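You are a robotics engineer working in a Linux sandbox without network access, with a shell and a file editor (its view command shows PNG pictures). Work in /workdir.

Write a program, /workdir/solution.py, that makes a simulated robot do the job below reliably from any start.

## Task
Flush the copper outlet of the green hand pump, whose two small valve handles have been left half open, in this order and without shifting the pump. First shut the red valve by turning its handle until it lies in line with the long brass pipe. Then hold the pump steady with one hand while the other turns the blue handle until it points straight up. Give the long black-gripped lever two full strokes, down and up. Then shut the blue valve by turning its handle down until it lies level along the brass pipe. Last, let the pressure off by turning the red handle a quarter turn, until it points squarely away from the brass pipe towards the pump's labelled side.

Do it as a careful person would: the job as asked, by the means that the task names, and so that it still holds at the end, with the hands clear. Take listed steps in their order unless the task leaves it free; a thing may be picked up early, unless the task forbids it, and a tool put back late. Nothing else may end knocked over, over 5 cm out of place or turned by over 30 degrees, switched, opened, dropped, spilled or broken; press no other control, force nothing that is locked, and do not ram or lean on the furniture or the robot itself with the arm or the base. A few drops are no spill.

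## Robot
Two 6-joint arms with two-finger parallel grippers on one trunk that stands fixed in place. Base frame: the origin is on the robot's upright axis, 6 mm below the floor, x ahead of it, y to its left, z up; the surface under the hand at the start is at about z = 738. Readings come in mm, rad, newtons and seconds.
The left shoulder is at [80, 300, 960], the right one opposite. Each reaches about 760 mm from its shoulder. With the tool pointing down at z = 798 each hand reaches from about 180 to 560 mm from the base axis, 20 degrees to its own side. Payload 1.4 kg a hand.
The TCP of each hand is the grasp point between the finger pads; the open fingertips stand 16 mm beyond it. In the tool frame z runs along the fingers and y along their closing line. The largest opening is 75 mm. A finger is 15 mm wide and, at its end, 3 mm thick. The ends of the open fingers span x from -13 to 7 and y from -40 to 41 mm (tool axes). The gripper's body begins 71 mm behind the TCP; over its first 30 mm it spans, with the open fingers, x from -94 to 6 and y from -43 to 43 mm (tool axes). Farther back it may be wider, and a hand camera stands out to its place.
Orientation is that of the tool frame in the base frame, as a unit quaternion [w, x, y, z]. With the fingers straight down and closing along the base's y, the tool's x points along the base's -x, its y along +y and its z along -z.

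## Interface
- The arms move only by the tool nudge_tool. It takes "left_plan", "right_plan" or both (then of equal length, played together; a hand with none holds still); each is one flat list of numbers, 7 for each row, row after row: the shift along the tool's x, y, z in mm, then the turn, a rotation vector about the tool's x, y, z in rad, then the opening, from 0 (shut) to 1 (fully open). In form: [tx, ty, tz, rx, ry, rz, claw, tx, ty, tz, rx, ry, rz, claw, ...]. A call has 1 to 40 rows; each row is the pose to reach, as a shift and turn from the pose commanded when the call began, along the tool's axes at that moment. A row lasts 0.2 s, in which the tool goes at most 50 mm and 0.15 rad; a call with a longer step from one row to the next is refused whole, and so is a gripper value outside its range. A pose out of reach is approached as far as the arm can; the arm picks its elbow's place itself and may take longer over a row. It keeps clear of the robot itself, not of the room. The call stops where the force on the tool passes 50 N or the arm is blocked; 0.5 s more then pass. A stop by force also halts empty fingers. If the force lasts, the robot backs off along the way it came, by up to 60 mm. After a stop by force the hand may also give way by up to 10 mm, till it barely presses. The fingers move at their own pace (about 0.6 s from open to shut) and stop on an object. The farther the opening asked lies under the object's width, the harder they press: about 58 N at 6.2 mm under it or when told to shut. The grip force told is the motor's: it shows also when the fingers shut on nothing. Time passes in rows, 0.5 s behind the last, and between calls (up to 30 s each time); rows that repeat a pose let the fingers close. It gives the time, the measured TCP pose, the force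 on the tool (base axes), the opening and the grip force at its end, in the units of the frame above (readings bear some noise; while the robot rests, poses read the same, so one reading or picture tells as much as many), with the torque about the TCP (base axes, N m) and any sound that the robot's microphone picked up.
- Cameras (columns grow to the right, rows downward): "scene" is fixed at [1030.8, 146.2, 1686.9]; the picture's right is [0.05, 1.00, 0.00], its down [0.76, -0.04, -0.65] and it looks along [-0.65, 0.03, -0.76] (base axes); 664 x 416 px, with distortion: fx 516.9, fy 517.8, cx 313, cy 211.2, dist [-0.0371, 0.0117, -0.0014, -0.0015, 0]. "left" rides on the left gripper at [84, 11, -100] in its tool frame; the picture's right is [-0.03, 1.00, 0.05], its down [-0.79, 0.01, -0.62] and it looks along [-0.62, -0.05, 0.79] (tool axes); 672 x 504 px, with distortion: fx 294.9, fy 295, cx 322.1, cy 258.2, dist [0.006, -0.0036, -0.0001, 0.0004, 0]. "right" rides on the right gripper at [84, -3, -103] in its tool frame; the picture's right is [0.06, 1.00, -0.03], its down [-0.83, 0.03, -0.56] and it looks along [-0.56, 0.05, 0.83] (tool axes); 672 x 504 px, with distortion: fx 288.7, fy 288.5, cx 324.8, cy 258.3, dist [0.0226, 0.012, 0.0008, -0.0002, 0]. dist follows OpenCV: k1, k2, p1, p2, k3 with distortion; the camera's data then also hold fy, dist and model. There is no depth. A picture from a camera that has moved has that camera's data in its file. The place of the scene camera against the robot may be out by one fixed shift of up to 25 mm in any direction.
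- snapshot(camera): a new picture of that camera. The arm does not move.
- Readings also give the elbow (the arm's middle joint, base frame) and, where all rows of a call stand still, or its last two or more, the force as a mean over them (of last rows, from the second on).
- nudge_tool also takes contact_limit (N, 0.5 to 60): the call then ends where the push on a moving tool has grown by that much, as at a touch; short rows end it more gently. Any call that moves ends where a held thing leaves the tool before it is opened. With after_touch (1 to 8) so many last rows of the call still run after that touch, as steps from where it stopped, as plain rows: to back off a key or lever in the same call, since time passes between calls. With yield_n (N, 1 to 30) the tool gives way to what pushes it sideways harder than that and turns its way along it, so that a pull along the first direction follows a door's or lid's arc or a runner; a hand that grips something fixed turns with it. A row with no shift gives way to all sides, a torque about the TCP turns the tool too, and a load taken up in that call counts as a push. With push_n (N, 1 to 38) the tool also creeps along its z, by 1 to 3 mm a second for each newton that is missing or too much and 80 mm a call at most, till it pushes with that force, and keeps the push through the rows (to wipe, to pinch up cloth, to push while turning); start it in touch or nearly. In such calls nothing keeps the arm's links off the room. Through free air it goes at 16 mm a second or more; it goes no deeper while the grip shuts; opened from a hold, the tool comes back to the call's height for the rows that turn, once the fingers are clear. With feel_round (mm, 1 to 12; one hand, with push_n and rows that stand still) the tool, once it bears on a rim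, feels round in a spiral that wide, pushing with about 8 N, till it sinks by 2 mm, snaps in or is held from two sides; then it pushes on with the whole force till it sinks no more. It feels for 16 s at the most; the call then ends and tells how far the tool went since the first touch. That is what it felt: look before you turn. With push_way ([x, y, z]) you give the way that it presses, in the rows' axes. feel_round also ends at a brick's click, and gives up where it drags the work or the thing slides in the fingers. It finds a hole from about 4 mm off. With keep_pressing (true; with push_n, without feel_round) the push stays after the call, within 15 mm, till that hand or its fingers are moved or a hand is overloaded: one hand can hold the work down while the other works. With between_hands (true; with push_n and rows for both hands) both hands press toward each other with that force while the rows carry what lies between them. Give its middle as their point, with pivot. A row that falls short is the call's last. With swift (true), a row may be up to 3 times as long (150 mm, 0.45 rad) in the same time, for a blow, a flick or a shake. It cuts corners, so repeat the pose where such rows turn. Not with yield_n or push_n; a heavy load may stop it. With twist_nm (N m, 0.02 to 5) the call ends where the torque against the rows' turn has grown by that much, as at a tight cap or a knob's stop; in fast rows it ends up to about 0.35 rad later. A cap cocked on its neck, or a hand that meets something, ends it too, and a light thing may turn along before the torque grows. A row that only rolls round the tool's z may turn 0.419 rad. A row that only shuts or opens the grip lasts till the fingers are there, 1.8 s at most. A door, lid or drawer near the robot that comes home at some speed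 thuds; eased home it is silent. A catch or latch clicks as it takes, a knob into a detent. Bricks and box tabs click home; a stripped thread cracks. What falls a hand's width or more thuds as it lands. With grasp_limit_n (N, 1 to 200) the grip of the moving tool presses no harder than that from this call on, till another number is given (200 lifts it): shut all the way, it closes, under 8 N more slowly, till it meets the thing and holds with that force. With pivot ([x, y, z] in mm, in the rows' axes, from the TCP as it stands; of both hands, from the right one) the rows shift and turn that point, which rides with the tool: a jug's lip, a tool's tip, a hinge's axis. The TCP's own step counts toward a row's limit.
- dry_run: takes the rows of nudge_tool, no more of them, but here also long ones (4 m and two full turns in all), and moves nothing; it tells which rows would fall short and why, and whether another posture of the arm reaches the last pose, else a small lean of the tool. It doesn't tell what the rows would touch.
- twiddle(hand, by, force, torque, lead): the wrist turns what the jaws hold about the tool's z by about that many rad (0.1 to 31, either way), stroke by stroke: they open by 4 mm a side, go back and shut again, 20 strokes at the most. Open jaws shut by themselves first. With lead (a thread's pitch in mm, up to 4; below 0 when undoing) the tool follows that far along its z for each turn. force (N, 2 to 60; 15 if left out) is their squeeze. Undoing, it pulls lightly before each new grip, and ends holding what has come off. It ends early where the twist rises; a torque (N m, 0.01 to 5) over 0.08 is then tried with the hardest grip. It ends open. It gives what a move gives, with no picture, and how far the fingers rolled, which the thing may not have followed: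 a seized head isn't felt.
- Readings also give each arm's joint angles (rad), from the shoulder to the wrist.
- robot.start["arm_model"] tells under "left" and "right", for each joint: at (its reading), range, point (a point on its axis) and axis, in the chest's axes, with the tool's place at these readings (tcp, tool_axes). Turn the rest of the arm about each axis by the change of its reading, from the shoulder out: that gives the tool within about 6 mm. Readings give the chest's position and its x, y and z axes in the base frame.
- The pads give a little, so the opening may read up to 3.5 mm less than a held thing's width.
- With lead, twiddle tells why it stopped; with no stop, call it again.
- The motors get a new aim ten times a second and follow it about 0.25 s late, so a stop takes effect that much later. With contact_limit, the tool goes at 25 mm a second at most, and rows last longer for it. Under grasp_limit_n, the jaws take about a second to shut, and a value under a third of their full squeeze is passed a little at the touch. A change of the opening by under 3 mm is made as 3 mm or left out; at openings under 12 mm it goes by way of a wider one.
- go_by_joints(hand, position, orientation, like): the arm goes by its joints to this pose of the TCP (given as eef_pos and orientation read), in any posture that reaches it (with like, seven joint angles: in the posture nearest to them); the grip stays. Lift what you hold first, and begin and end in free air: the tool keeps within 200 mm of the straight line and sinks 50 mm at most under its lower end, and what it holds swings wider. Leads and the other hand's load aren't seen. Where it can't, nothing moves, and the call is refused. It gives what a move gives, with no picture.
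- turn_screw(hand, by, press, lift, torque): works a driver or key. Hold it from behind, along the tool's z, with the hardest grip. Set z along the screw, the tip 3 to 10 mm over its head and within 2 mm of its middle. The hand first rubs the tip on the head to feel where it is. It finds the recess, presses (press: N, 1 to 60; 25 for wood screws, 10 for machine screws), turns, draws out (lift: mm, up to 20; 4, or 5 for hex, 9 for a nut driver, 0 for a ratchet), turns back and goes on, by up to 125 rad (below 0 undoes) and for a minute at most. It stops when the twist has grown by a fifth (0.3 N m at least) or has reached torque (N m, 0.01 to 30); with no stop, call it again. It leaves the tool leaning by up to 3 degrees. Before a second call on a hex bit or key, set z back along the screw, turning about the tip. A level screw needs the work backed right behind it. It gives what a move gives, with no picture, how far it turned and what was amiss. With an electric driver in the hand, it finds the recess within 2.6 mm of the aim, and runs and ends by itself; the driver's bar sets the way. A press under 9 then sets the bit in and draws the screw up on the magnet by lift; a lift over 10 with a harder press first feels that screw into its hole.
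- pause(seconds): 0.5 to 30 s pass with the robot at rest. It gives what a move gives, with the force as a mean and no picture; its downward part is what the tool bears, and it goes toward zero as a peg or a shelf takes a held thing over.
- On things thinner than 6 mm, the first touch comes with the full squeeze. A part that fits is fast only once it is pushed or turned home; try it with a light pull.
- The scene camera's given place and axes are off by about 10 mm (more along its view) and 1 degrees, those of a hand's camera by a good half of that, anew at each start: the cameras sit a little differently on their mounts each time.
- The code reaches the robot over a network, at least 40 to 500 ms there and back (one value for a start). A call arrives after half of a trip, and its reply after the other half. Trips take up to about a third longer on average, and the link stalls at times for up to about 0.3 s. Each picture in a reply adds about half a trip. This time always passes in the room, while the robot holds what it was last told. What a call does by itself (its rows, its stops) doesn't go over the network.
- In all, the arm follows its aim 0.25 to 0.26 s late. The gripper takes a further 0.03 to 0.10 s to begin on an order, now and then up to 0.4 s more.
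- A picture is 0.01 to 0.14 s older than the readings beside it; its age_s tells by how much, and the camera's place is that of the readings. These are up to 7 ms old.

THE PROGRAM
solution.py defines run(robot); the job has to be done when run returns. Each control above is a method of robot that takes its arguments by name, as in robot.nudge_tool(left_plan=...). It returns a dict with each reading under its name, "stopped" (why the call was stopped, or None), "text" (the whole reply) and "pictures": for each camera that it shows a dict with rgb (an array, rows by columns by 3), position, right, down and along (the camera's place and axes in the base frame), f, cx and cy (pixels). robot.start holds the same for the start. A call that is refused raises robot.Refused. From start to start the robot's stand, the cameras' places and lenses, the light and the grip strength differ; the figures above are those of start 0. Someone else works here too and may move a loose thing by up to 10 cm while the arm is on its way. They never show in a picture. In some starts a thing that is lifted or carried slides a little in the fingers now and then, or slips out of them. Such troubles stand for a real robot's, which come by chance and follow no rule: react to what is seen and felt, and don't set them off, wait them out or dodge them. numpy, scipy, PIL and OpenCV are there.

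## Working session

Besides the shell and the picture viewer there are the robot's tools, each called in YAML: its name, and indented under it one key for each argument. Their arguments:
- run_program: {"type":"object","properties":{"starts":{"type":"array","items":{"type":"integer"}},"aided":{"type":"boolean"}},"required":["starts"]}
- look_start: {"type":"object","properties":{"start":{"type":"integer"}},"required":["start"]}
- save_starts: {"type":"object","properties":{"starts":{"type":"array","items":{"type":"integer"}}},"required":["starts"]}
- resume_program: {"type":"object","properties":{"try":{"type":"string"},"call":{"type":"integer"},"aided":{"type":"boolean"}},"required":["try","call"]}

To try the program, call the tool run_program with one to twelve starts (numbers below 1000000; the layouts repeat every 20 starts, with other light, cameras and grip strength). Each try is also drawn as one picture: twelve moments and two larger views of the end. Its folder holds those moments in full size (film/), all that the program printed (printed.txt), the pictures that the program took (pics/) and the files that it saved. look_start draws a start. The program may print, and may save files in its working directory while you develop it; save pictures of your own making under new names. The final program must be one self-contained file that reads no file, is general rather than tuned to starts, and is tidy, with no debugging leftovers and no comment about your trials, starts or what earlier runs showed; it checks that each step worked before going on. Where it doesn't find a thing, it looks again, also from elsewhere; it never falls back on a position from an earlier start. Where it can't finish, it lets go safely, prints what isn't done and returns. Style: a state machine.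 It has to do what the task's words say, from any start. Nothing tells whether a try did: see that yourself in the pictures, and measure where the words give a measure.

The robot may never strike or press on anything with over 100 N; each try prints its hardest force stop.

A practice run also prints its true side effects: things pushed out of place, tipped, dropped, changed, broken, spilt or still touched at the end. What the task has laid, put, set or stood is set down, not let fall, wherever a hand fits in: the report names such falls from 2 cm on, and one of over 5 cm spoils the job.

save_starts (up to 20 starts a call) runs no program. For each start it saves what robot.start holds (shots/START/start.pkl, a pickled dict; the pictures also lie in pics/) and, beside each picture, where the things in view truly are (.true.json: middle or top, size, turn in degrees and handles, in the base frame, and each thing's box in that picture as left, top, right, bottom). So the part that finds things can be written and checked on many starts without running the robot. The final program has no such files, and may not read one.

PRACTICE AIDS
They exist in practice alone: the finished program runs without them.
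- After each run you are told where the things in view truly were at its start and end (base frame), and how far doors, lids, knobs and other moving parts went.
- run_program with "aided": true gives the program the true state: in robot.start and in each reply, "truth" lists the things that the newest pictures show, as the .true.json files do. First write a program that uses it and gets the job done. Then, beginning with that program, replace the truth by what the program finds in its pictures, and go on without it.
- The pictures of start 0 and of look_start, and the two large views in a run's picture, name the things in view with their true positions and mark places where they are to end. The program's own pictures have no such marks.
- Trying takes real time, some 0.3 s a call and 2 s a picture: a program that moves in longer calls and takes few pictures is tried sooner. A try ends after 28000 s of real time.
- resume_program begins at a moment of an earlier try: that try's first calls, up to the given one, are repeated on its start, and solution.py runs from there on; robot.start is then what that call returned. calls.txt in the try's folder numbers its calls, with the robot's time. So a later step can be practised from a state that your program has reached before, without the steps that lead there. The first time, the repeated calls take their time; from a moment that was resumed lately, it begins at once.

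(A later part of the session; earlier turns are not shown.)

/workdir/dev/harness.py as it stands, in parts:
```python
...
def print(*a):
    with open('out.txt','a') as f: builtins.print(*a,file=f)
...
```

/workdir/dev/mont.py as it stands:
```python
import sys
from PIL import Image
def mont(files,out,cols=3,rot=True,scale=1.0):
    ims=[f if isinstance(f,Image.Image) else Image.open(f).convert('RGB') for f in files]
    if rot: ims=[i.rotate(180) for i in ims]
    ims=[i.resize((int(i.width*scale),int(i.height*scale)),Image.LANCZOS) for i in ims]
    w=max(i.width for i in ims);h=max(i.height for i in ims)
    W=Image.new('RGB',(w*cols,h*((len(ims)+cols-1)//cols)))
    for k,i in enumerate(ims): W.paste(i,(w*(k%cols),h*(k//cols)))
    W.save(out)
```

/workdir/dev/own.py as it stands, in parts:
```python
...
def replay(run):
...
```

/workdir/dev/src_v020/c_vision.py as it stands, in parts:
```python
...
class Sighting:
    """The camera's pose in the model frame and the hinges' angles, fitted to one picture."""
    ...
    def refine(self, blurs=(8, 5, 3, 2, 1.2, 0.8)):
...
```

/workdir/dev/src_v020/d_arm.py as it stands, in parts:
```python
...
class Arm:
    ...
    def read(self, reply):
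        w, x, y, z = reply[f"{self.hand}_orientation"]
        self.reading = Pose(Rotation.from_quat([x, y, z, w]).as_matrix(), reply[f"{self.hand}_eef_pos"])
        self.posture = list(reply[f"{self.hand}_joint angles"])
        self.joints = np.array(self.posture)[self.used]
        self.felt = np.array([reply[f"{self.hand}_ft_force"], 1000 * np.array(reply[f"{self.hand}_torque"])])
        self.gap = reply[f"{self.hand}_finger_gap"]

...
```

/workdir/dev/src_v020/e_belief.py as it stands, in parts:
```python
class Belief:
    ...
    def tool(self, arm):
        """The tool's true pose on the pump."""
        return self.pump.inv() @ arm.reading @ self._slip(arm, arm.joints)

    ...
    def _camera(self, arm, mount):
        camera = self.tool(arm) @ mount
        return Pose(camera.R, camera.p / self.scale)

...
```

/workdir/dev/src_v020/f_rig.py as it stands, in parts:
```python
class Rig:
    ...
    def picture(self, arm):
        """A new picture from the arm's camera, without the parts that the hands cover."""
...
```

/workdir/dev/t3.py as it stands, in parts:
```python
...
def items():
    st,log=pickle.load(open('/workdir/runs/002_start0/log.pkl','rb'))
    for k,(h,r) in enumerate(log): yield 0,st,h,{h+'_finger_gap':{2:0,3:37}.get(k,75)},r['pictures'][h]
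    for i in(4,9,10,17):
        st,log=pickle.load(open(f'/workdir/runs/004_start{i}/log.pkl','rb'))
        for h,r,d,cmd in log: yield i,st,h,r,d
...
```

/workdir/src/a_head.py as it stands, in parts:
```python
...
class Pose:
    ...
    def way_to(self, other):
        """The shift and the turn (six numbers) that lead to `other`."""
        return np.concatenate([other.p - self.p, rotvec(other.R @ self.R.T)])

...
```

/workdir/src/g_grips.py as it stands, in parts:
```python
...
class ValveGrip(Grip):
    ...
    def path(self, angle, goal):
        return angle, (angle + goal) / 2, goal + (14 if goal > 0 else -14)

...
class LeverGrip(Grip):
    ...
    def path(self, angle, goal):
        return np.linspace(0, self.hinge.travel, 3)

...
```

```bash
cd /workdir && cat src/d_arm.py src/e_belief.py src/f_rig.py; cat dev/own.py dev/redopen.py dev/harness.py dev/sum.py dev/yaw.py
```

```text
# ---------------------------------------------------------------- the arms

FULL_GAP = 75.0
STIFFNESS = 1000.0 * np.array([80, 80, 80, 10, 10, 10])     # of the joints, N mm per rad
AHEAD = np.array([600.0, 0.0, 750.0])                       # the middle of the space that both arms reach


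class Arm:
    """One arm: its kinematics, its latest readings and what it was last told."""

    def __init__(self, hand, start):
        model = start["arm_model"][hand]
        chest = Pose(np.transpose(start["chest axes"]), start["chest position"])
        tool = Pose(Rotation.from_matrix(np.transpose(model["tool_axes"])).as_matrix(), model["tcp"])
        self.hand, self.rest_pose = hand, chest @ tool
        self.used = np.ptp(model["range"], axis=1) > 0
        self.rest, self.limits, points, axes = (np.array(model[key])[self.used]
                                                for key in ("at", "range", "point", "axis"))
        self.points, self.axes = chest(points), unit(axes @ chest.R.T)
        self.read(start)
        self.command, self.opening = self.reading, FULL_GAP

    def read(self, reply):
        w, x, y, z = reply[f"{self.hand}_orientation"]
        self.reading = Pose(Rotation.from_quat([x, y, z, w]).as_matrix(), reply[f"{self.hand}_eef_pos"])
        self.posture = list(reply[f"{self.hand}_joint angles"])
        self.joints = np.array(self.posture)[self.used]
        self.felt = np.array([reply[f"{self.hand}_ft_force"], 1000 * np.array(reply[f"{self.hand}_torque"])])
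        self.gap = reply[f"{self.hand}_finger_gap"]

    def forward(self, joints):
        """The tool's pose at these joint angles, and how it changes with each of them."""
        moved, points, axes = Pose(), [], []
        for point, axis, turn in zip(self.points, self.axes, rot(self.axes * (joints - self.rest)[:, None])):
            points.append(moved(point))
            axes.append(moved.R @ axis)
            moved = moved @ Pose(turn, point - turn @ point)
        tool = moved @ self.rest_pose
        return tool, np.hstack([np.cross(axes, tool.p - points), axes]).T

    def solve(self, pose, joints=None):
        """The joint angles that come nearest to `pose`, and by how much (mm) they miss it."""
        joints, weights = self.rest if joints is None else joints, np.repeat([1, 100], 3)
        for _ in range(40):
            tool, jacobian = self.forward(joints)
            miss, slope = weights * tool.way_to(pose), weights[:, None] * jacobian
            for _ in range(2):
                step = np.linalg.solve(slope.T @ slope + 100 * np.eye(6), slope.T @ miss)
                slope[:, np.where(step < 0, joints <= self.limits[:, 0], joints >= self.limits[:, 1])] = 0
            if np.abs(step).max() < 1e-4:
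                break
            joints = np.clip(joints + step * min(1, 0.3 / np.abs(step).max()), *self.limits.T)
        return joints, np.linalg.norm(miss)


class Belief:
    """A Kalman filter over the pump's place, turn and size and the errors in the joint readings.

    Each joint has a lasting error and a passing one that changes as the arm moves. Poses "on the
    pump" are in the model's axes, in real millimetres.
    """

    LASTING = np.radians([1.0, 1.2, 1.2, 2.5, 2.5, 2.5])
    PASSING = np.radians([0.2, 0.3, 0.3, 0.5, 0.5, 0.5])
    PLACES = {"left": 5, "right": 17}

    def __init__(self):
        self.state = np.concatenate([AHEAD, [0, 1], np.zeros(24)])
        unsure = np.concatenate([[130, 180, 90, 0.2, 0.06], *[self.LASTING, self.PASSING] * 2])
        self.covariance = np.diag(unsure ** 2)

    @property
    def pump(self):
        return Pose(rot(Z * self.state[3]), self.state[:3])

    @property
    def scale(self):
        return self.state[4]

    def _slip(self, arm, joints):
        """Where the tool truly is, seen from where it is read to be."""
        errors = self.state[self.PLACES[arm.hand]:][:12].reshape(2, 6).sum(0)
        return arm.forward(joints)[0].inv() @ arm.forward(joints + errors)[0]

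    def tool(self, arm):
        """The tool's true pose on the pump."""
        return self.pump.inv() @ arm.reading @ self._slip(arm, arm.joints)

    def reading_for(self, arm, goal):
        """What the arm has to read for its tool to be truly at `goal` on the pump."""
        goal = self.pump @ goal
        return goal @ self._slip(arm, arm.solve(goal, arm.joints)[0]).inv()

    def arm_moved(self, hand, travel):
        kept, passing = 0.95 * np.exp(-travel / 0.5), self.PLACES[hand] + np.arange(6, 12)
        self.state[passing] *= kept
        self.covariance[passing] *= kept
        self.covariance[:, passing] *= kept
        self.covariance[passing, passing] += (1 - kept ** 2) * self.PASSING ** 2

    def pump_moved(self, shift, turn):
        self.covariance[[0, 1, 3], [0, 1, 3]] += np.square([shift, shift, turn])

    def _camera(self, arm, mount):
        camera = self.tool(arm) @ mount
        return Pose(camera.R, camera.p / self.scale)

    def _slopes(self, arm, mount):
        state, camera, columns = self.state, self._camera(arm, mount), []
        for change in 1e-4 * np.eye(len(state)):
            self.state = state + change
            columns.append(camera.way_to(self._camera(arm, mount)) / 1e-4)
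        self.state = state
        return camera, np.transpose(columns)

    def expect(self, arm, mount):
        """Where the arm's camera should be in the model frame, and the covariance of that."""
        camera, slopes = self._slopes(arm, mount)
        return camera, slopes @ self.covariance @ slopes.T

    def learn(self, arm, mount, sighting):
        before = self.state
        for _ in range(3):
            camera, slopes = self._slopes(arm, mount)
            unsure = slopes @ self.covariance @ slopes.T + sighting.doubt
            gain = self.covariance @ slopes.T @ np.linalg.inv(unsure)
            self.state = before + gain @ (camera.way_to(sighting.camera) + slopes @ (self.state - before))
        self.covariance -= gain @ slopes @ self.covariance
        self.covariance = (self.covariance + self.covariance.T) / 2


class Rig:
    """The robot, moved and read in poses on the pump."""

    def __init__(self, robot):
        self.robot, self.belief, self.rng = robot, Belief(), np.random.default_rng(0)
        self.left, self.right = self.arms = [Arm(hand, robot.start) for hand in HANDS]
        self.angles = {"red": 45.0, "blue": 45.0, "lever": HINGES["lever"].travel}
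        self.mounts = {}

    def other(self, arm):
        return self.left if arm is self.right else self.right

    def send(self, arm, commands, opening=None, speed=25, **options):
        """Command straight moves through poses in the base frame, at `speed` mm a row."""
        arm.opening = arm.opening if opening is None else opening
        poses, joints = [], arm.joints
        for first, second in zip([arm.command, *commands], commands):
            way = first.way_to(second)
            count = int(max(np.linalg.norm(way[:3]), 200 * np.linalg.norm(way[3:])) / speed) + 1
            for share in np.arange(1, count + 1) / count:
                joints, miss = arm.solve(first.moved(share * way), joints)
                if miss > 20:
                    raise Trouble(f"the {arm.hand} arm can't reach")
                poses.append(arm.forward(joints)[0])
        for first in range(0, len(poses), 40):
            self._nudge(arm, poses[first:first + 40], options)

    def _nudge(self, arm, poses, options):
        rows = [[*Pose().way_to(arm.command.inv() @ pose), arm.opening / FULL_GAP] for pose in poses]
        plan = {f"{arm.hand}_plan": np.ravel(rows).tolist()}
        self._move(arm, poses[-1], self.robot.nudge_tool, **plan, **options)

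    def restate(self, arm):
        """Give the command anew as a whole; rows count from it, and the robot may have eased it."""
        x, y, z, w = Rotation.from_matrix(arm.command.R).as_quat().tolist()
        with suppress(self.robot.Refused):
            self._move(arm, arm.command, self.robot.go_by_joints, hand=arm.hand,
                       position=arm.command.p.tolist(), orientation=[w, x, y, z], like=arm.posture)

    def _move(self, arm, command, control, **arguments):
        before, reply = arm.joints, control(**arguments)
        for each in self.arms:
            each.read(reply)
        self.belief.arm_moved(arm.hand, np.abs(arm.joints - before).max())
        arm.command = arm.reading if reply["stopped"] else command
        if reply["stopped"]:
            raise Trouble(f"the {arm.hand} arm was stopped: {reply['stopped']}")

    def go(self, arm, *goals, **options):
        self.send(arm, [self.belief.reading_for(arm, goal) for goal in goals], **options)

    def travel(self, arm, goal, speed=25):
        """Take the open hand to `goal`, passing over the lower end of the way to keep above other things."""
        low, high = sorted((self.belief.tool(arm), goal), key=lambda pose: pose.p[2])
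        over = [low.shifted(rise * Z) for rise in (100, 70, 40) if rise < high.p[2] - low.p[2]]
        via = [pose for pose in over if self.reaches(arm, pose)][:1]
        self.go(arm, *via, goal, opening=FULL_GAP, speed=speed)

    def fingers(self, arm, opening, **options):
        self.send(arm, [arm.command] * 3, opening, **options)

    def joints_for(self, arm, goal):
        return arm.solve(self.belief.reading_for(arm, goal), arm.joints)

    def reaches(self, arm, goal, spare=8):
        """Whether the arm could take up `goal` even `spare` mm farther from its shoulder."""
        outward = unit(goal.p - self.belief.pump.inv()(arm.points[1]))
        return all(self.joints_for(arm, goal.shifted(k * outward))[1] < 0.5 for k in (0, spare))

    def creep(self, arm, goal):
        """Advance to `goal` in ever shorter steps, each correcting what friction left over of the last."""
        for _ in range(14):
            rest = -goal.inv()(self.belief.tool(arm).p)[2]
            if rest < 1.2:
                return
            joints = self.joints_for(arm, behind(goal, max(rest - 10, 0.55 * rest - 1, 0.3)))[0]
            told = arm.solve(arm.command, arm.joints)[0]
            self.send(arm, [arm.forward(told + joints - arm.joints)[0]], speed=6)
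            if np.linalg.norm(arm.reading.p - arm.command.p) > 20:
                break
        raise Trouble(f"the {arm.hand} hand met something")

    def strain(self, arm, goal, wrench, **options):
        """Command the soft joints so that the tool is at `goal` while it exerts `wrench` (N, N mm).

        Gives the wrench that the tool then exerts by the readings.
        """
        joints = self.joints_for(arm, goal)[0]
        torques = (wrench.reshape(2, 3) @ self.belief.pump.R.T).ravel() @ arm.forward(joints)[1]
        told = np.clip(joints + torques / STIFFNESS, *arm.limits.T)
        self.send(arm, [arm.forward(told)[0]], **options)
        return -(arm.felt @ self.belief.pump.R).ravel()

    def picture(self, arm):
        """A new picture from the arm's camera, without the parts that the hands cover."""
        picture = Picture(self.robot.snapshot(camera=arm.hand)["pictures"][arm.hand])
        if arm.hand not in self.mounts:
            pictures = [picture, Picture(self.robot.start["pictures"][arm.hand])]
            self.mounts[arm.hand] = find_mount(pictures, arm.reading.inv() @ picture.pose, arm.gap)
        from_tool, other = self.mounts[arm.hand].inv(), self.other(arm)
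        from_other = from_tool @ self.belief.tool(arm).inv() @ self.belief.tool(other)
        for corners in hand_parts(arm.gap):
            picture.hide(from_tool(corners))
        for corners in hand_parts(other.gap) + WRIST_PARTS:
            picture.hide(from_other(corners))
        return picture

    def look(self, arm):
        """Find the pump in a new picture and learn from it. Gives the sighting, or None."""
        picture, mount = self.picture(arm), self.mounts[arm.hand]
        camera, doubt = self.belief.expect(arm, mount)
        fits = []
        for reach in (0, 8, 60, 120):
            guess = camera
            if reach:
                guess = search_by_area(picture, camera, doubt + spread(reach, 2), self.angles, self.rng)
            sighting = Sighting(picture, guess, self.angles).refine()
            if sighting.match > 0.25:
                sighting.refine((3, 2, 1.2, 0.8))
            way = camera.way_to(sighting.camera)
            expected = way @ np.linalg.solve(doubt + sighting.doubt, way) < 60
            match, support = (0.33, 60) if expected and np.trace(doubt[:3, :3]) < 20 ** 2 else (0.4, 150)
            if sighting.match > match and sighting.support > support:
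                fits.append((sighting, expected))
                if sighting.match > 0.41:
                    break
        if not fits:
            return None
        sighting, expected = max(fits, key=lambda fit: fit[0].match)
        if not expected:
            self.belief.pump_moved(100, 0.3)
        self.belief.learn(arm, mount, sighting)
        return sighting

    def viewpoint(self, target, distance, yaw, pitch):
        """The tool pose from which the hand's camera sees `target` (model frame) clear of the fingers."""
        R = tool_axes(yaw, pitch)
        return Pose(R, np.multiply(target, self.belief.scale) - R @ (CAMERA_PLACE + distance * CLEAR_VIEW))
import sys,time; sys.path.insert(0,'/workdir/dev'); exec(open('/workdir/dev/lib.py').read())
class Fake:
    Refused=KeyError
    def __init__(s,st): s.start=st
    def snapshot(s,camera): return s.now
def replay(run):
    st,log=pickle.load(open(f'/workdir/runs/{run}/log.pkl','rb')); F=Fake(st); rig=Rig(F)
    for i,(name,k,r) in enumerate(log):
        if name!='snapshot':
            for a in rig.arms: a.read(r)
        if 'est' in r:
            e=r['est']; rig.belief.state=e[2].copy(); rig.angles=dict(e[3])
            if len(e)>4: rig.mounts[k['camera']]=Pose(e[4],e[5])
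        F.now=r
        yield i,name,k,r,rig
if __name__=='__main__':
    ims=[]
    for i,name,k,r,rig in replay(sys.argv[1]):
        if name=='snapshot' and k['camera']=='left' and rig.left.gap<20:
            pic=rig.picture(rig.left); cam=rig.belief._camera(rig.left,rig.mounts['left']); T=rig.belief.tool(rig.left)
            a=min((GRIPS['red'][g].angle(T,rig.belief.scale) for g in (0,8)),key=lambda a:abs(a-45))
            t=time.process_time(); S=Sighting(pic,cam,{**rig.angles,'red':np.clip(a,0,90)}).refine((12,8,5,3,2,1.2,.8)); m=S.measure('red')
            print(i,'hand %.1f true %.0f fit %.1f measure %s  %.2f %.0f'%(a,r['T']['red release valve']['now'],S.angles['red'],m and round(m),S.match,S.support),(cam.way_to(S.camera)*[1,1,1,57,57,57]).round(1),'%.1fs'%(time.process_time()-t))
            ims.append(draw(S,1,False))
    W=Image.new('RGB',(1344,1008))
    for j,n in enumerate(map(int,sys.argv[2:])): W.paste(ims[n],(j%2*672,j//2*504))
    W.save('/tmp/own.png')
import sys,glob,re
num=lambda s:[float(x) for x in re.findall(r'-?\d+\.?\d*',s)]
for n in sys.argv[1:]:
  for d in sorted(glob.glob(f'/workdir/runs/{n}*/out.txt')):
    rows=[]
    for l in open(d):
        w=l.split()
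        if not w: continue
        if w[0]=='take': rows=[]; g=w[2]
        if w[0]=='>': rows.append(num(l))
        if w[:3]==['turned','red','90.0']:
            print(d.split('/')[-2][:16].ljust(16),g.rjust(2),' '.join('%.1f>%.0f(%.2f)'%(r[1],r[11],-r[10]) for r in rows if r[1]>78))


# ---- dev harness
import pickle, traceback
np.set_printoptions(precision=1, suppress=True, linewidth=220)
class Recorder:
    def __init__(s, robot): s.r=robot; s.start=robot.start; s.Refused=robot.Refused; s.log=[]; s.T={}; s.note(robot.start)
    def note(s, r):
        tr=r.get('truth')
        if tr: s.T.update({t['name']:t for t in (tr['things'] if isinstance(tr,dict) else tr)})
    def __getattr__(s, name):
        f=getattr(s.r,name)
        def call(**k):
            r=f(**k); s.note(r); c=dict(r); c.pop('truth',0)
            c['T']={n:s.T[n] for n in ('green test pump','red release valve','blue stub valve','pump lever') if n in s.T}
            s.log.append((name,k,c)); r=dict(r); r.pop('truth',0); return r
        return call
    def true(s):
        T=s.T
        if not T: return ''
        return 'TRUE r %.0f b %.0f l %.0f pump %s %s'%(T['red release valve']['now'],T['blue stub valve']['now'],36-T['pump lever']['now'],T['green test pump']['centre'],T['green test pump']['yaw'])
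_run=run
def run(robot):
    global REC
    REC=Recorder(robot)
    try: _run(REC)
    except Exception: print(traceback.format_exc())
    pickle.dump((robot.start,REC.log),open('log.pkl','wb'))
import builtins
def print(*a):
    with open('out.txt','a') as f: builtins.print(*a,file=f)
def wrap(cls,name,after):
    f=getattr(cls,name)
    def g(self,*a,**k):
        pre=self.belief.tool(a[0]) if hasattr(self,'belief') and a and isinstance(a[0],Arm) else None
        r=f(self,*a,**k); after(self,pre,r,*a,**k); return r
    setattr(cls,name,g)
def _look(self,pre,S,arm):
    T=self.belief.tool(arm); REC.log[-1][2]['est']=(T.R,T.p,self.belief.state.copy(),dict(self.angles),self.mounts[arm.hand].R,self.mounts[arm.hand].p,arm.gap)
    print('look#%d'%len(REC.log),arm.hand,'%.2f %.0f'%(S.match,S.support) if S else 'NONE',T.p-pre.p,'s %.3f'%self.belief.scale)
wrap(Rig,'look',_look)
wrap(Sighting,'measure',lambda s,pre,r,n:print('  measure',n,r if r is None else round(r,1),REC.true()))
wrap(Belief,'pump_moved',lambda s,pre,r,a,b:a>50 and print('  SURPRISE'))
wrap(Rig,'creep',lambda s,pre,r,arm,G,*a:print('  creep#%d'%len(REC.log),G.inv()(s.belief.tool(arm).p),arm.felt[0],'lag %.0f'%np.linalg.norm(arm.reading.p-arm.command.p)))
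wrap(Rig,'fingers',lambda s,pre,r,arm,o,**k:print('  fingers',o,arm.gap,pre.inv()(s.belief.tool(arm).p),REC.log[-1][2][arm.hand+'_grasp_force'],REC.true()))
def _take(s,pre,g,arm,name,goal):
    global G_; G_=g.grip; print('take',name,GRIPS[name].index(g.grip))
wrap(Job,'take',_take)
def _strain(s,pre,r,arm,goal,W,**o):
    T=s.belief.tool(arm); sc=s.belief.scale; a=G_.angle(T,sc); P=G_.pose(a,sc); w=G_.wrench(a,sc); tq=np.array(REC.log[-1][2][arm.hand+'_torque'])
    print('   > %.1f %.1f u %.2f'%(G_.angle(goal,sc),a,W@w/(w@w)/1000),P.inv()(T.p),arm.gap,arm.felt[0].round(),'tq %.2f'%(tq@G_.hinge.axis),REC.true()[5:])
wrap(Rig,'strain',_strain)
def _nud(s,pre,r,arm,*a): T=s.belief.tool(arm); REC.log[-1][2]['est']=(T.R,T.p,s.belief.state.copy(),dict(s.angles))
wrap(Rig,'_nudge',_nud)
wrap(Hold,'turn',lambda s,pre,r,g,*a,**k:print('turned',s.grip.name,g,r))
wrap(Rig,'restate',lambda s,pre,r,arm:print('  restate',pre.way_to(s.belief.tool(arm))*[1,1,1,57,57,57],arm.reading.way_to(arm.command)*[1,1,1,57,57,57],REC.log[-1][2]['time']-REC.log[-2][2].get('time',0)))
def _mv(s,pre,r,arm,*a,**k):
    t=[l for l in REC.log[-1][2]['text'].splitlines() if not l.startswith(('left_','right_','time','chest')) and 'joints allow' not in l]
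    if t: print('  text#%d'%len(REC.log),' '.join(t)[:200])
wrap(Rig,'_move',_mv)
def true_yaw():
    if not REC.T: return 0
    d=np.subtract(REC.T['pump lever']['pivot'],REC.T['blue stub valve']['pivot']); return np.degrees(np.arctan2(d[1],d[0]))
wrap(Watch,'look',lambda s,pre,r,a:print('WATCH','%.2f %.0f %.2f sum %.2f'%(s.sighting.match,s.sighting.support,s.turns[-1],sum(s.turns)) if r else 'NONE','yaw %.1f'%true_yaw()))
import sys,glob,re,numpy as np
num=lambda s:[float(x) for x in re.findall(r'-?\d+\.?\d*',s)]
for d in sorted(glob.glob(f'/workdir/runs/{sys.argv[1]}*')):
    L=open(d+'/out.txt').read().splitlines(); print('==',d.split('/')[-1]); rows=[]; line=''; M={'left':[],'right':[],'watch':[]}
    def flush(tag):
        global rows,line
        if rows:
            r=np.array([x[:11] for x in rows]); lever=name=='lever'; ld=np.hypot(r[:,8],r[:,9]) if lever else abs(r[:,10])
            tr=(' true %.0f'%rows[-1][11+['red','blue','lever'].index(name)]) if len(rows[-1])>11 else ''
            line+=' |%s n%d end%.1f%s ld%.1f/%.1f gap%.0f-%.0f z%.0f..%.0f F%.0f'%(tag,len(r),r[-1,1],tr,np.median(ld),ld.max(),r[:,6].min(),r[:,6].max(),r[:,5].min(),r[:,5].max(),np.hypot(r[:,7],r[:,8]).max())
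        rows=[]
    for l in L:
        w=l.split()
        if not w: continue
        if w[0]=='>': rows.append(num(l))
        elif w[0]=='WATCH':
            if w[1]=='NONE': line+=' W:NONE'
            else:
                M['watch'].append((float(w[1]),float(w[2])))
                if abs(float(w[3]))>0.2: line+=' W'+w[3]
        elif w[0]=='turned': flush('' if w[3]=='True' else 'NOSTOP')
        elif w[0]=='take': name=w[1]; print(line) if line else 0; line=f'{name}{w[2]} at{cr}'
        elif w[0].startswith('creep'): cr=str([round(x) for x in num(l)[1:4]]).replace(' ','')+'lag'+w[-1]
        elif w[0].startswith('look'):
            if w[2]=='NONE': line+=' '+w[0]+w[1][0]+':NONE'
            else: M[w[1]].append((float(w[2]),float(w[3])))
        elif w[0]=='measure': line+=f' {w[1][0]}={w[2]}'
        elif w[0]=='fingers':
            if w[1]=='0' and float(w[2])>30: line+=f' hold{cr} {w[2]}'
        elif w[0]=='restate': v=num(l); line+=' R%.0f/%.0f'%(np.linalg.norm(v[:3]),np.linalg.norm(v[3:6])) if np.linalg.norm(v[3:6])>1.5 or np.linalg.norm(v[:3])>6 else ''
        elif w[0].startswith('text'): line+=' {'+w[0][4:]+' '+(l[-28:] if 'short by' in l else l[10:70].strip())+'}'
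        elif w[0].startswith('Done'): line+=' DONE'
        else: flush('ABORT'); line+=' !!'+l
    flush('ABORT'); print(line,' minmatch',*[np.min(m,0).tolist() for m in M.values() if m])
import sys; sys.path.insert(0,'/workdir/dev'); exec(open('/workdir/dev/lib.py').read())
rng=np.random.default_rng(0)
def load(f):
    d=json.load(open(f[:-3]+'json')); d['rgb']=np.array(Image.open(f).convert('RGB')); return Picture(d)
for run in sys.argv[1:]:
    d='/workdir/runs/'+run; n=int(run.split('start')[1])%20
    o,a,s=pump_pose(truth(n))[:3]; P=Pose(rot(Z*a),o)
    line=''; prev=None; cam=None
    for f in sorted(glob.glob(d+'/pics/*right.png'))[2:]:
        pic=load(f); k=int(f.split('/')[-1][:3]); g=P.inv()@pic.pose; g=Pose(g.R,g.p/s)
        if np.linalg.norm(g.p[:2])<330: continue
        ang=dict(red=20,blue=45,lever=36)
        same=prev is not None and np.linalg.norm(prev.p-pic.pose.p)<1
        if cam is None: cam=search_by_area(pic,g,spread(15,4),ang,rng); off=None
        elif not same: cam=g@off
        S=Sighting(pic,cam,ang).refine().refine((3,2,1.2,.8)); cam=S.camera
        if off is None: off=g.inv()@cam
        M=(g@off)@cam.inv()
        line+='%s%d:%.1f(%.0f,%.0f) '%('' if same else '\n  ',k,np.degrees(rotvec(M.R))[2],*M((0,0,120))[:2]) if S.match>.25 else '%d:? '%k
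        prev=pic.pose
    print(run,line.replace('-0,','0,').replace('-0)','0)').replace('(0,0)',''))
```

```bash
cd /workdir && ls runs | tail -30; cat dev/lib.py | head -60; cat dev/ed.py dev/build.sh; nproc
```

```text
029_start1020
030_start11230
030_start12251
030_start13272
030_start14293
030_start15314
030_start16335
030_start17356
030_start18377
030_start19398
030_start20419
031_start14293
031_start17356
032_start17356
033_start1
033_start1020
033_start14293
033_start17356
034_start31440
034_start32461
034_start33482
034_start34503
034_start35524
034_start36545
034_start37566
034_start38587
034_start39608
034_start40629
035_start39608
036_start39608
import glob,pickle,json
for _f in sorted(glob.glob('/workdir/src/*.py')): exec(compile(open(_f).read(),_f,'exec'))
from tr import truth,start,pump_pose
from mont import mont,Image
np.set_printoptions(precision=2,suppress=True,linewidth=200)
def draw(S,k=2,crop=True):
    pic=S.picture; O=Outline(pic,S.camera,S.angles)
    im=cv2.resize((pic.rgb*(0.6+0.4*pic.free[...,None])).astype(np.uint8),None,fx=k,fy=k,interpolation=cv2.INTER_CUBIC)
    if not len(O.points): return Image.fromarray(im)
    off,ev=O.search(pic,3); g=(ev*np.exp(-.5*off**2)).sum(1)
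    for p,w in zip(O.pixels,g):
        x,y=np.round((p+.5)*k-.5).astype(int); im[y:y+1+(k>1),x:x+1+(k>1)]=(0,255,0) if w>.15 else (255,0,255)
    im=Image.fromarray(im)
    if crop: im=im.crop((*np.maximum(O.pixels.min(0)-15,0)*k,*np.minimum(O.pixels.max(0)+15,pic.rgb.shape[1::-1])*k))
    return im
def tool_of(r,h):
    q=r[h+'_orientation']; return Pose(Rotation.from_quat([*q[1:],q[0]]).as_matrix(),r[h+'_eef_pos'])
def sight(v):
    pic=Picture(v['d']); pic.free=v['free'].astype(np.float32); return Sighting(pic,Pose(*v['cam']),v.get('angles',dict(red=45,blue=45,lever=36)))
Solid.distance=lambda s,P:(P@s.planes[:,:3].T+s.planes[:,3]).max(1)
def sub(f,a,b):
    s=open(f).read(); assert s.count(a)==1,(f,a,s.count(a)); open(f,'w').write(s.replace(a,b))
def between(f,a,b,new):
    s=open(f).read(); i=s.index(a); j=s.index(b,i) if b else len(s); open(f,'w').write(s[:i]+new+s[j:])
#!/bin/bash
# build.sh [extra files...]: src + extras -> solution.py
cd /workdir; cat src/*.py "$@" > solution.py; python -c "import ast;ast.parse(open('solution.py').read())" && wc -l solution.py
2
```

```bash
cd /workdir && for d in runs/035* runs/036*; do echo == $d; grep -E "take|turned|>|WATCH|Could|measure" $d/out.txt | awk '/take red/{p=1} /take (blue|lever)/{p=0} p' | cut -c1-170; done | head -190
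```

```text
== runs/035_start39608
take red 2
   > 37.8 40.9 u -0.40 [ 0.3 -1.4  0.9] 14.4 [-11.   5.   1.] tq 0.70 r 42 b 45 l 36 pump [688.0, 52.0, 861.0] -95.0
WATCH 0.53 220 0.00 sum 0.00 yaw 63.0
   > 33.9 36.8 u -0.55 [-1.1 -3.6  2. ] 14.6 [-1.  1.  8.] tq 0.79 r 38 b 45 l 36 pump [688.0, 52.0, 861.0] -95.0
WATCH 0.52 212 0.02 sum 0.02 yaw 63.0
   > 29.8 32.3 u -0.70 [-1.2 -6.   3.1] 14.6 [ 0. -2. 13.] tq 0.58 r 34 b 45 l 36 pump [688.0, 52.0, 861.0] -95.0
WATCH 0.53 204 -0.04 sum -0.02 yaw 63.0
   > 25.3 27.7 u -0.83 [-0.9 -6.5  3. ] 14.7 [-8.  2. 14.] tq 0.77 r 31 b 45 l 36 pump [688.0, 52.0, 861.0] -95.0
WATCH 0.49 193 -0.04 sum -0.05 yaw 63.0
   > 20.7 22.7 u -0.95 [-0.1 -6.6  2.3] 14.8 [ 1. -2. 12.] tq 0.57 r 26 b 45 l 36 pump [688.0, 52.0, 861.0] -95.0
WATCH 0.47 190 0.01 sum -0.05 yaw 63.0
   > 15.7 18.0 u -1.05 [ 0.3 -7.2  1.9] 15.0 [-5.  0. 13.] tq 0.73 r 22 b 45 l 36 pump [688.0, 52.0, 861.0] -95.0
WATCH 0.44 185 0.06 sum 0.01 yaw 63.0
   > 11.0 12.9 u -1.16 [ 1.1 -7.6  1.4] 15.3 [-8.  2. 12.] tq 0.77 r 18 b 45 l 36 pump [688.0, 52.0, 861.0] -95.0
WATCH 0.44 195 -0.09 sum -0.08 yaw 63.0
   > 5.9 7.8 u -1.26 [ 1.6 -7.7  0.9] 15.4 [-6. -0. 12.] tq 0.73 r 14 b 45 l 36 pump [688.0, 52.0, 861.0] -95.0
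WATCH 0.44 205 0.01 sum -0.07 yaw 63.0
   > 0.8 2.6 u -1.35 [ 2.2 -7.8  0.1] 15.7 [-6.  0. 13.] tq 0.77 r 10 b 45 l 36 pump [688.0, 52.0, 861.0] -95.0
WATCH 0.34 164 1.52 sum 1.45 yaw 63.0
   > -0.9 0.7 u -1.44 [ 2.4 -7.8  0.1] 15.7 [ 4. -5. 15.] tq 0.81 r 8 b 45 l 36 pump [688.0, 52.0, 861.0] -95.0
WATCH 0.34 163 -0.03 sum 1.43 yaw 63.0
   > -2.8 -0.8 u -1.52 [ 2.7 -7.9  0.2] 15.8 [-5. -1. 12.] tq 0.78 r 7 b 45 l 36 pump [688.0, 52.0, 861.0] -95.0
WATCH 0.34 163 0.01 sum 1.44 yaw 63.0
   > -4.3 -3.6 u -1.62 [ 2.8 -6.7  0.7] 16.0 [-4. -4. 13.] tq 0.78 r 5 b 45 l 36 pump [688.0, 52.0, 861.0] -95.0
WATCH 0.35 165 0.13 sum 1.58 yaw 63.0
   > -7.1 -6.6 u -1.65 [ 2.9 -5.5  1.4] 16.1 [-8.  1. 11.] tq 0.83 r 3 b 45 l 36 pump [688.0, 52.0, 861.0] -95.0
WATCH 0.34 163 0.03 sum 1.60 yaw 63.0
   > -10.1 -9.2 u -1.68 [ 3.2 -4.5  1.4] 16.2 [-6. -1. 10.] tq 0.78 r 1 b 45 l 36 pump [688.0, 52.0, 861.0] -95.0
WATCH 0.35 165 -0.01 sum 1.60 yaw 63.0
   > -12.7 -10.4 u -1.72 [ 3.3 -4.   1.7] 16.2 [-3. -2. 12.] tq 1.13 r -0 b 45 l 36 pump [688.0, 52.0, 861.0] -95.0
WATCH 0.33 161 0.01 sum 1.61 yaw 63.0
turned red 0.0 True
  measure red 1.0 TRUE r 0 b 45 l 36 pump [688.0, 52.0, 861.0] -95.0
take red 8
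   > 7.4 3.3 u 0.40 [ 2.5 -0.2  1.1] 14.3 [ 7. -3.  6.] tq -0.78 r 2 b -0 l 36 pump [688.0, 52.0, 861.0] -95.0
WATCH 0.31 140 0.00 sum 0.00 yaw 62.8
   > 10.3 7.2 u 0.60 [2.8 2.9 3.2] 14.4 [-7.  4.  6.] tq -0.75 r 4 b -0 l 36 pump [688.0, 52.0, 861.0] -95.0
WATCH 0.31 135 0.02 sum 0.02 yaw 62.8
   > 14.2 11.4 u 0.76 [3.2 3.6 5. ] 14.6 [-7.  3. 10.] tq -0.85 r 8 b -0 l 36 pump [688.0, 52.0, 861.0] -95.0
WATCH 0.31 134 0.02 sum 0.04 yaw 62.8
   > 18.4 15.6 u 0.90 [3.9 2.7 4.8] 14.8 [ 2.  0. 14.] tq -0.77 r 11 b -0 l 36 pump [688.0, 52.0, 861.0] -95.0
WATCH 0.31 138 -0.06 sum -0.02 yaw 62.8
   > 22.6 20.6 u 1.04 [4.4 2.1 5.2] 14.8 [-3.  3. 11.] tq -0.72 r 16 b -0 l 36 pump [688.0, 52.0, 861.0] -95.0
WATCH 0.31 139 0.05 sum 0.03 yaw 62.8
   > 27.6 26.2 u 1.14 [4.6 1.  4.9] 15.0 [ 8. -1. 14.] tq -0.76 r 21 b -0 l 36 pump [688.0, 52.0, 861.0] -95.0
WATCH 0.44 189 -1.74 sum -1.71 yaw 62.8
   > 33.2 31.9 u 1.21 [5.2 0.7 4.7] 15.1 [-2.  4. 10.] tq -0.70 r 27 b -0 l 36 pump [688.0, 52.0, 861.0] -95.0
WATCH 0.45 183 0.11 sum -1.60 yaw 62.8
   > 38.9 38.3 u 1.27 [ 5.3 -0.2  4.9] 15.1 [-2.  4. 11.] tq -0.74 r 33 b -0 l 36 pump [688.0, 52.0, 861.0] -95.0
WATCH 0.53 187 -0.09 sum -1.68 yaw 62.8
   > 45.3 44.9 u 1.31 [ 5.5 -1.1  4.9] 14.8 [ 4.  1. 14.] tq -0.79 r 41 b -0 l 36 pump [688.0, 52.0, 861.0] -95.0
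WATCH 0.53 191 0.05 sum -1.64 yaw 62.8
   > 51.9 52.1 u 1.33 [ 5.6 -1.6  5. ] 14.8 [ 3.  2. 14.] tq -0.72 r 49 b -0 l 36 pump [688.0, 52.0, 861.0] -95.0
WATCH 0.54 201 -0.06 sum -1.70 yaw 62.8
   > 59.1 59.2 u 1.31 [ 4.9 -2.5  4.1] 14.7 [ 7. -1. 15.] tq -0.74 r 56 b -0 l 36 pump [688.0, 52.0, 861.0] -95.0
WATCH 0.54 229 0.06 sum -1.63 yaw 62.8
   > 66.2 66.9 u 1.31 [ 4.5 -3.5  3.6] 14.7 [-3.  3. 13.] tq -0.74 r 63 b -0 l 36 pump [688.0, 52.0, 861.0] -95.0
WATCH 0.50 228 0.02 sum -1.61 yaw 62.8
   > 73.9 75.2 u 1.28 [ 3.2 -4.5  2.6] 14.3 [-1.  3. 13.] tq -0.75 r 72 b -0 l 36 pump [688.0, 52.0, 861.0] -95.0
WATCH 0.46 228 -0.03 sum -1.64 yaw 62.8
   > 82.2 83.8 u 1.21 [ 1.7 -5.1  1.5] 13.7 [-1.  2. 13.] tq -0.74 r 81 b -0 l 36 pump [688.0, 52.0, 861.0] -95.0
WATCH 0.46 235 0.04 sum -1.60 yaw 62.8
   > 90.0 91.6 u 1.13 [ 0.4 -4.7  0.6] 13.2 [ 4.  0. 15.] tq -0.74 r 90 b -0 l 36 pump [688.0, 52.0, 861.0] -95.0
WATCH 0.47 242 0.03 sum -1.57 yaw 62.8
   > 95.1 94.0 u 1.05 [ 0.1 -5.   0.5] 13.9 [ 3. -1. 16.] tq -1.28 r 90 b -0 l 36 pump [688.0, 52.0, 861.0] -95.0
WATCH 0.47 241 -0.02 sum -1.59 yaw 62.8
turned red 90.0 True
  measure red 88.0 TRUE r 90 b -0 l 36 pump [688.0, 52.0, 861.0] -95.0
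== runs/036_start39608grep: runs/036_start39608/out.txt: No such file or directory
```

```bash
cd /workdir && cat > dev/watch.py <<'EOF'
import sys; sys.path.insert(0,'/workdir/dev')
src=open('/workdir/dev/own.py').read().split("if __name__")[0]; exec(src)
for run in sys.argv[1:]:
    print(run); cams={}; out={}
    for i,name,k,r,rig in replay(run):
        on=name=='snapshot' and k['camera']=='right' and rig.left.gap<20
        if name=='snapshot' and not on and out:
            for v,l in out.items(): print(' ',v.ljust(7),' '.join(l))
            print(); cams={}; out={}
        if not on: continue
        pic=rig.picture(rig.right); T=rig.belief.tool(rig.left)
        ang={**rig.angles,'red':np.clip(r['T']['red release valve']['now']+2,0,90)}
        c0=rig.belief._camera(rig.right,rig.mounts['right'])
        for v,bl in dict(wide=(8,5,3,2,1.2,.8),mid=(5,3,2,1.2,.8),narrow=(3,2,1.2,.8),fine=(2,1.2,.8)).items():
            c=cams.get(v,c0); S=Sighting(pic,c,ang).refine(bl); cams[v]=S.camera
            out.setdefault(v,[]).append('%+.2f/%.0f'%(np.degrees(c0.way_to(S.camera)[5]),100*S.match))
EOF
python dev/watch.py 035_start39608 032_start17356 033_start1020
```

```text
035_start39608
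  wide    -0.19/53 -0.16/52 -0.20/53 -0.24/49 -0.23/47 -0.17/44 -0.26/44 -0.25/44 +1.27/34 +1.24/34 +1.26/34 +1.39/35 +1.42/34 +1.41/35 +1.42/33
  mid     -0.18/53 -0.16/52 -0.21/53 -0.23/49 -0.23/47 -0.17/44 -0.26/44 -0.26/44 -0.21/44 -0.22/44 -0.19/45 -0.17/44 -0.19/44 -0.22/44 -0.18/45
  narrow  -0.18/53 -0.16/52 -0.20/53 -0.24/49 -0.23/47 -0.17/44 -0.27/44 -0.25/44 -0.20/44 -0.24/44 -0.20/45 -0.17/44 -0.19/44 -0.21/45 -0.18/45
  fine    -0.18/53 -0.16/52 -0.20/53 -0.24/49 -0.23/47 -0.17/44 -0.26/44 -0.25/44 -0.20/44 -0.22/44 -0.19/45 -0.17/44 -0.19/44 -0.21/45 -0.18/45

  wide    +1.55/31 +1.61/31 +1.59/31 +1.53/31 +1.62/31 -0.16/44 -0.05/45 -0.09/53 -0.09/53 -0.15/54 -0.08/54 -0.06/50 -0.09/46 -0.05/46 -0.02/47 -0.04/47
  mid     -0.07/48 -0.08/47 -0.13/46 -0.10/46 -0.10/45 -0.16/44 -0.04/45 -0.09/54 -0.09/53 -0.15/54 -0.08/54 -0.06/50 -0.09/46 -0.05/46 -0.02/47 -0.03/47
  narrow  -0.07/47 -0.08/47 -0.13/46 -0.10/46 -0.10/45 -0.16/44 -0.05/45 -0.10/54 -0.09/53 -0.15/54 -0.08/54 -0.06/50 -0.09/46 -0.05/46 -0.02/47 -0.04/47
  fine    -0.07/48 -0.08/47 -0.12/46 -0.10/46 -0.10/45 -0.16/44 -0.05/45 -0.09/54 -0.09/53 -0.16/54 -0.08/54 -0.06/50 -0.09/47 -0.04/46 -0.03/47 -0.03/47

032_start17356
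  wide    -0.01/45 -0.01/45
  mid     +0.01/45 -0.01/45
  narrow  -0.01/45 -0.01/45
  fine    -0.00/45 -0.01/45

  wide    +0.01/45 -0.01/45 -0.01/45 -0.05/44 -0.07/44 -0.07/45 -0.07/46 -0.09/48 -0.05/48 -0.03/48 -0.05/47 -0.03/45 +0.02/46
  mid     +0.01/45 -0.02/45 -0.01/44 -0.05/44 -0.07/44 -0.07/45 -0.07/46 -0.08/48 -0.05/48 -0.04/48 -0.04/47 -0.04/45 +0.02/46
  narrow  +0.01/45 -0.01/45 -0.02/45 -0.05/44 -0.07/44 -0.06/45 -0.07/46 -0.08/48 -0.05/48 -0.03/48 -0.04/47 -0.04/45 +0.02/46
  fine    +0.01/45 -0.01/45 -0.02/45 -0.05/44 -0.06/44 -0.07/45 -0.08/46 -0.08/48 -0.05/48 -0.03/48 -0.05/47 -0.03/45 +0.02/46

  wide    +0.05/46
  mid     +0.05/46
  narrow  +0.05/46
  fine    +0.05/46

  wide    +1.11/46
  mid     +1.12/46
  narrow  +1.10/46
  fine    +1.11/46

  wide    +1.91/45
  mid     +1.92/45
  narrow  +1.91/45
  fine    +1.91/45

  wide    +0.60/45 +0.61/45
  mid     +0.59/45 +0.62/45
  narrow  +0.59/45 +0.61/45
  fine    +0.59/45 +0.61/45

  wide    +0.58/44 +0.56/44 +0.55/44 +0.55/46 +0.55/48 +0.57/48 +0.56/48 +0.56/49 +0.55/47 +0.48/44 +0.49/43 +0.49/43 +0.48/43 +0.49/43
  mid     +0.57/44 +0.56/44 +0.54/44 +0.55/46 +0.55/48 +0.57/48 +0.56/48 +0.56/49 +0.55/47 +0.48/44 +0.49/43 +0.49/44 +0.50/43 +0.49/43
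  narrow  +0.58/45 +0.55/44 +0.55/44 +0.55/46 +0.55/48 +0.58/48 +0.56/48 +0.57/49 +0.54/47 +0.48/44 +0.48/43 +0.49/44 +0.49/43 +0.49/44
  fine    +0.58/45 +0.55/44 +0.54/44 +0.55/46 +0.55/47 +0.57/48 +0.56/48 +0.57/48 +0.55/46 +0.48/44 +0.49/43 +0.48/44 +0.49/43 +0.49/43

  wide    +0.49/43
  mid     +0.50/43
  narrow  +0.50/44
  fine    +0.50/43

  wide    -0.72/44
  mid     -0.72/44
  narrow  -0.71/44
  fine    -0.72/44

  wide    -1.37/44
  mid     -1.37/44
  narrow  -1.37/44
  fine    -1.37/44

  wide    -0.12/46 -0.11/46
  mid     -0.12/46 -0.11/46
  narrow  -0.12/46 -0.11/46
  fine    -0.12/46 -0.11/46

  wide    -0.12/46
  mid     -0.12/46
  narrow  -0.12/46
  fine    -0.12/46

  wide    -0.11/46
  mid     -0.12/46
  narrow  -0.11/46
  fine    -0.11/46

  wide    -0.10/46
  mid     -0.10/46
  narrow  -0.10/46
  fine    -0.10/46

  wide    -0.10/46
  mid     -0.10/46
  narrow  -0.10/46
  fine    -0.10/46

  wide    -0.09/46
  mid     -0.09/46
  narrow  -0.09/46
  fine    -0.09/46

  wide    -0.11/46
  mid     -0.11/46
  narrow  -0.11/46
  fine    -0.11/46

  wide    -0.09/46
  mid     -0.09/46
  narrow  -0.09/46
  fine    -0.09/46

  wide    -0.10/46
  mid     -0.10/46
  narrow  -0.09/46
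  fine    -0.10/46

  wide    -0.02/46 +0.00/45
  mid     -0.01/46 +0.00/46
  narrow  -0.01/46 -0.00/46
  fine    -0.01/46 +0.01/45

  wide    -0.01/46 -0.00/45 -0.02/45 -0.05/45 -0.07/44 -0.09/45 -0.06/44 -0.09/47 -0.09/48 -0.09/47 -0.03/48 -0.03/45 +0.01/45
  mid     -0.01/46 -0.00/45 -0.02/45 -0.05/45 -0.07/44 -0.08/45 -0.07/44 -0.08/47 -0.09/48 -0.08/48 -0.03/48 -0.04/45 +0.01/45
  narrow  -0.01/46 -0.00/45 -0.02/45 -0.05/45 -0.07/44 -0.08/45 -0.07/44 -0.09/47 -0.09/48 -0.09/47 -0.03/48 -0.03/45 +0.00/45
  fine    -0.01/46 +0.00/45 -0.02/45 -0.05/45 -0.07/44 -0.08/44 -0.06/44 -0.09/47 -0.09/48 -0.09/48 -0.03/48 -0.04/45 +0.01/45

  wide    +0.04/46
  mid     +0.05/46
  narrow  +0.05/46
  fine    +0.05/46

  wide    +0.14/46
  mid     +0.15/46
  narrow  +0.15/46
  fine    +0.14/46

  wide    +1.58/45
  mid     +1.59/45
  narrow  +1.58/45
  fine    +1.59/45

033_start1020
  wide    -0.17/52 -0.18/51 -0.18/50 -0.15/48 -0.13/48 -0.14/49 -0.11/49 -0.08/50 -0.08/50 -0.11/50 -0.11/50 -0.08/49 -0.11/49
  mid     -0.17/52 -0.18/51 -0.18/50 -0.15/48 -0.13/48 -0.13/49 -0.11/49 -0.09/50 -0.08/50 -0.11/50 -0.11/50 -0.08/49 -0.10/49
  narrow  -0.17/52 -0.18/51 -0.18/50 -0.15/48 -0.13/48 -0.13/49 -0.12/49 -0.09/50 -0.08/50 -0.11/50 -0.10/50 -0.08/49 -0.11/49
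  fine    -0.17/52 -0.18/51 -0.18/50 -0.15/48 -0.13/48 -0.13/49 -0.11/49 -0.09/50 -0.08/50 -0.11/50 -0.11/50 -0.08/49 -0.10/49

  wide    -0.17/49 -0.18/48 -0.21/47 -0.19/47 -0.21/47 -0.20/47 -0.09/47 -0.18/54 -0.18/54 -0.20/53 -0.14/53 -0.15/52 -0.14/49 -0.13/48 -0.11/50 +1.64/49
  mid     -0.17/49 -0.18/48 -0.22/47 -0.19/47 -0.21/47 -0.20/47 -0.10/47 -0.18/54 -0.17/53 -0.20/53 -0.14/53 -0.15/52 -0.14/49 -0.13/48 -0.11/50 +1.64/49
  narrow  -0.18/49 -0.18/48 -0.22/47 -0.19/47 -0.21/47 -0.20/47 -0.10/47 -0.18/54 -0.17/53 -0.20/53 -0.13/53 -0.15/52 -0.14/49 -0.13/48 -0.10/50 +1.64/49
  fine    -0.17/49 -0.18/48 -0.21/47 -0.18/47 -0.21/47 -0.20/47 -0.09/47 -0.18/54 -0.18/54 -0.20/53 -0.14/53 -0.15/52 -0.15/49 -0.13/48 -0.11/50 +1.64/49
```

```bash
cd /workdir && python dev/redopen.py 015 016 017 021 031 032 033 035 2>&1 | cut -c1-150
```

```text
015_start1       10 78.5>73(0.82) 86.9>84(0.74) 91.6>90(0.85) 94.6>90(1.09)
015_start19       8 86.1>86(0.19) 89.7>90(0.36) 90.3>90(0.82)
015_start8        8 85.3>84(0.67) 91.3>90(0.77) 92.9>90(1.27)
016_start11       8 84.7>74(0.88) 91.8>83(0.78) 97.1>90(0.97) 98.1>90(1.67)
016_start12       8 78.4>75(0.85) 87.0>85(0.85) 91.8>90(0.83) 94.4>90(1.29)
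016_start3        8 78.1>78(0.14) 86.1>86(0.22) 90.5>90(0.18) 91.2>90(0.76)
016_start5        8 86.0>85(0.71) 91.1>90(0.84) 93.4>90(1.22)
016_start6        8 86.3>84(0.76) 91.6>90(0.83) 94.1>90(1.15)
016_start7        8 81.5>81(0.11) 89.0>89(0.14) 90.8>90(0.44) 91.6>90(0.78)
016_start9        8 80.5>80(0.18) 88.3>87(0.19) 91.1>90(0.35) 91.8>90(0.77)
017_start13       8 79.3>79(0.09) 87.3>87(0.13) 90.9>90(0.30) 91.7>90(0.81)
017_start14       8 81.0>77(0.80) 89.8>87(0.83) 93.0>90(1.12) 95.3>90(1.36)
017_start15       8 80.6>80(0.11) 88.3>88(0.10) 90.4>90(0.46) 91.0>90(0.73)
017_start16       8 85.3>83(0.84) 91.5>89(0.73) 94.6>90(1.16)
017_start17       8 84.5>83(0.74) 91.2>90(0.79) 93.3>90(1.20)
017_start18       8 79.2>78(0.11) 87.4>86(0.13) 91.1>90(0.40) 91.8>90(0.90)
017_start2        8 81.1>81(0.15) 88.6>88(0.13) 90.3>90(0.53)
021_start1020     8 83.1>81(0.82) 91.7>90(0.77) 94.2>90(1.05) 96.8>90(1.12) 99.1>90(1.22)
021_start4083     8 84.0>83(0.18) 90.6>90(0.31) 91.3>90(0.86)
031_start14293    8 81.5>81(0.09) 89.5>89(0.10) 91.1>90(0.56)
031_start17356    8 83.7>79(0.95) 91.5>89(0.89) 94.0>90(1.14) 96.6>90(1.24)
032_start17356    8 84.3>80(0.88) 91.7>90(0.88) 94.7>90(1.11) 97.3>90(1.24)
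032_start17356    8 83.2>79(0.88) 91.3>90(0.84) 94.4>90(1.15) 97.3>90(1.21)
033_start1       10 83.0>82(0.73) 91.7>90(0.81) 94.1>90(1.23)
033_start1020     8 81.4>78(0.87) 90.2>88(0.85) 93.6>90(1.09)
033_start14293    8 81.7>81(0.14) 89.3>89(0.10) 91.1>90(0.58) 92.1>90(0.72)
033_start17356    8 82.8>78(0.89) 91.7>89(0.79) 95.3>90(1.09)
035_start39608    8 83.8>81(0.74) 91.6>90(0.74) 94.0>90(1.28)
```

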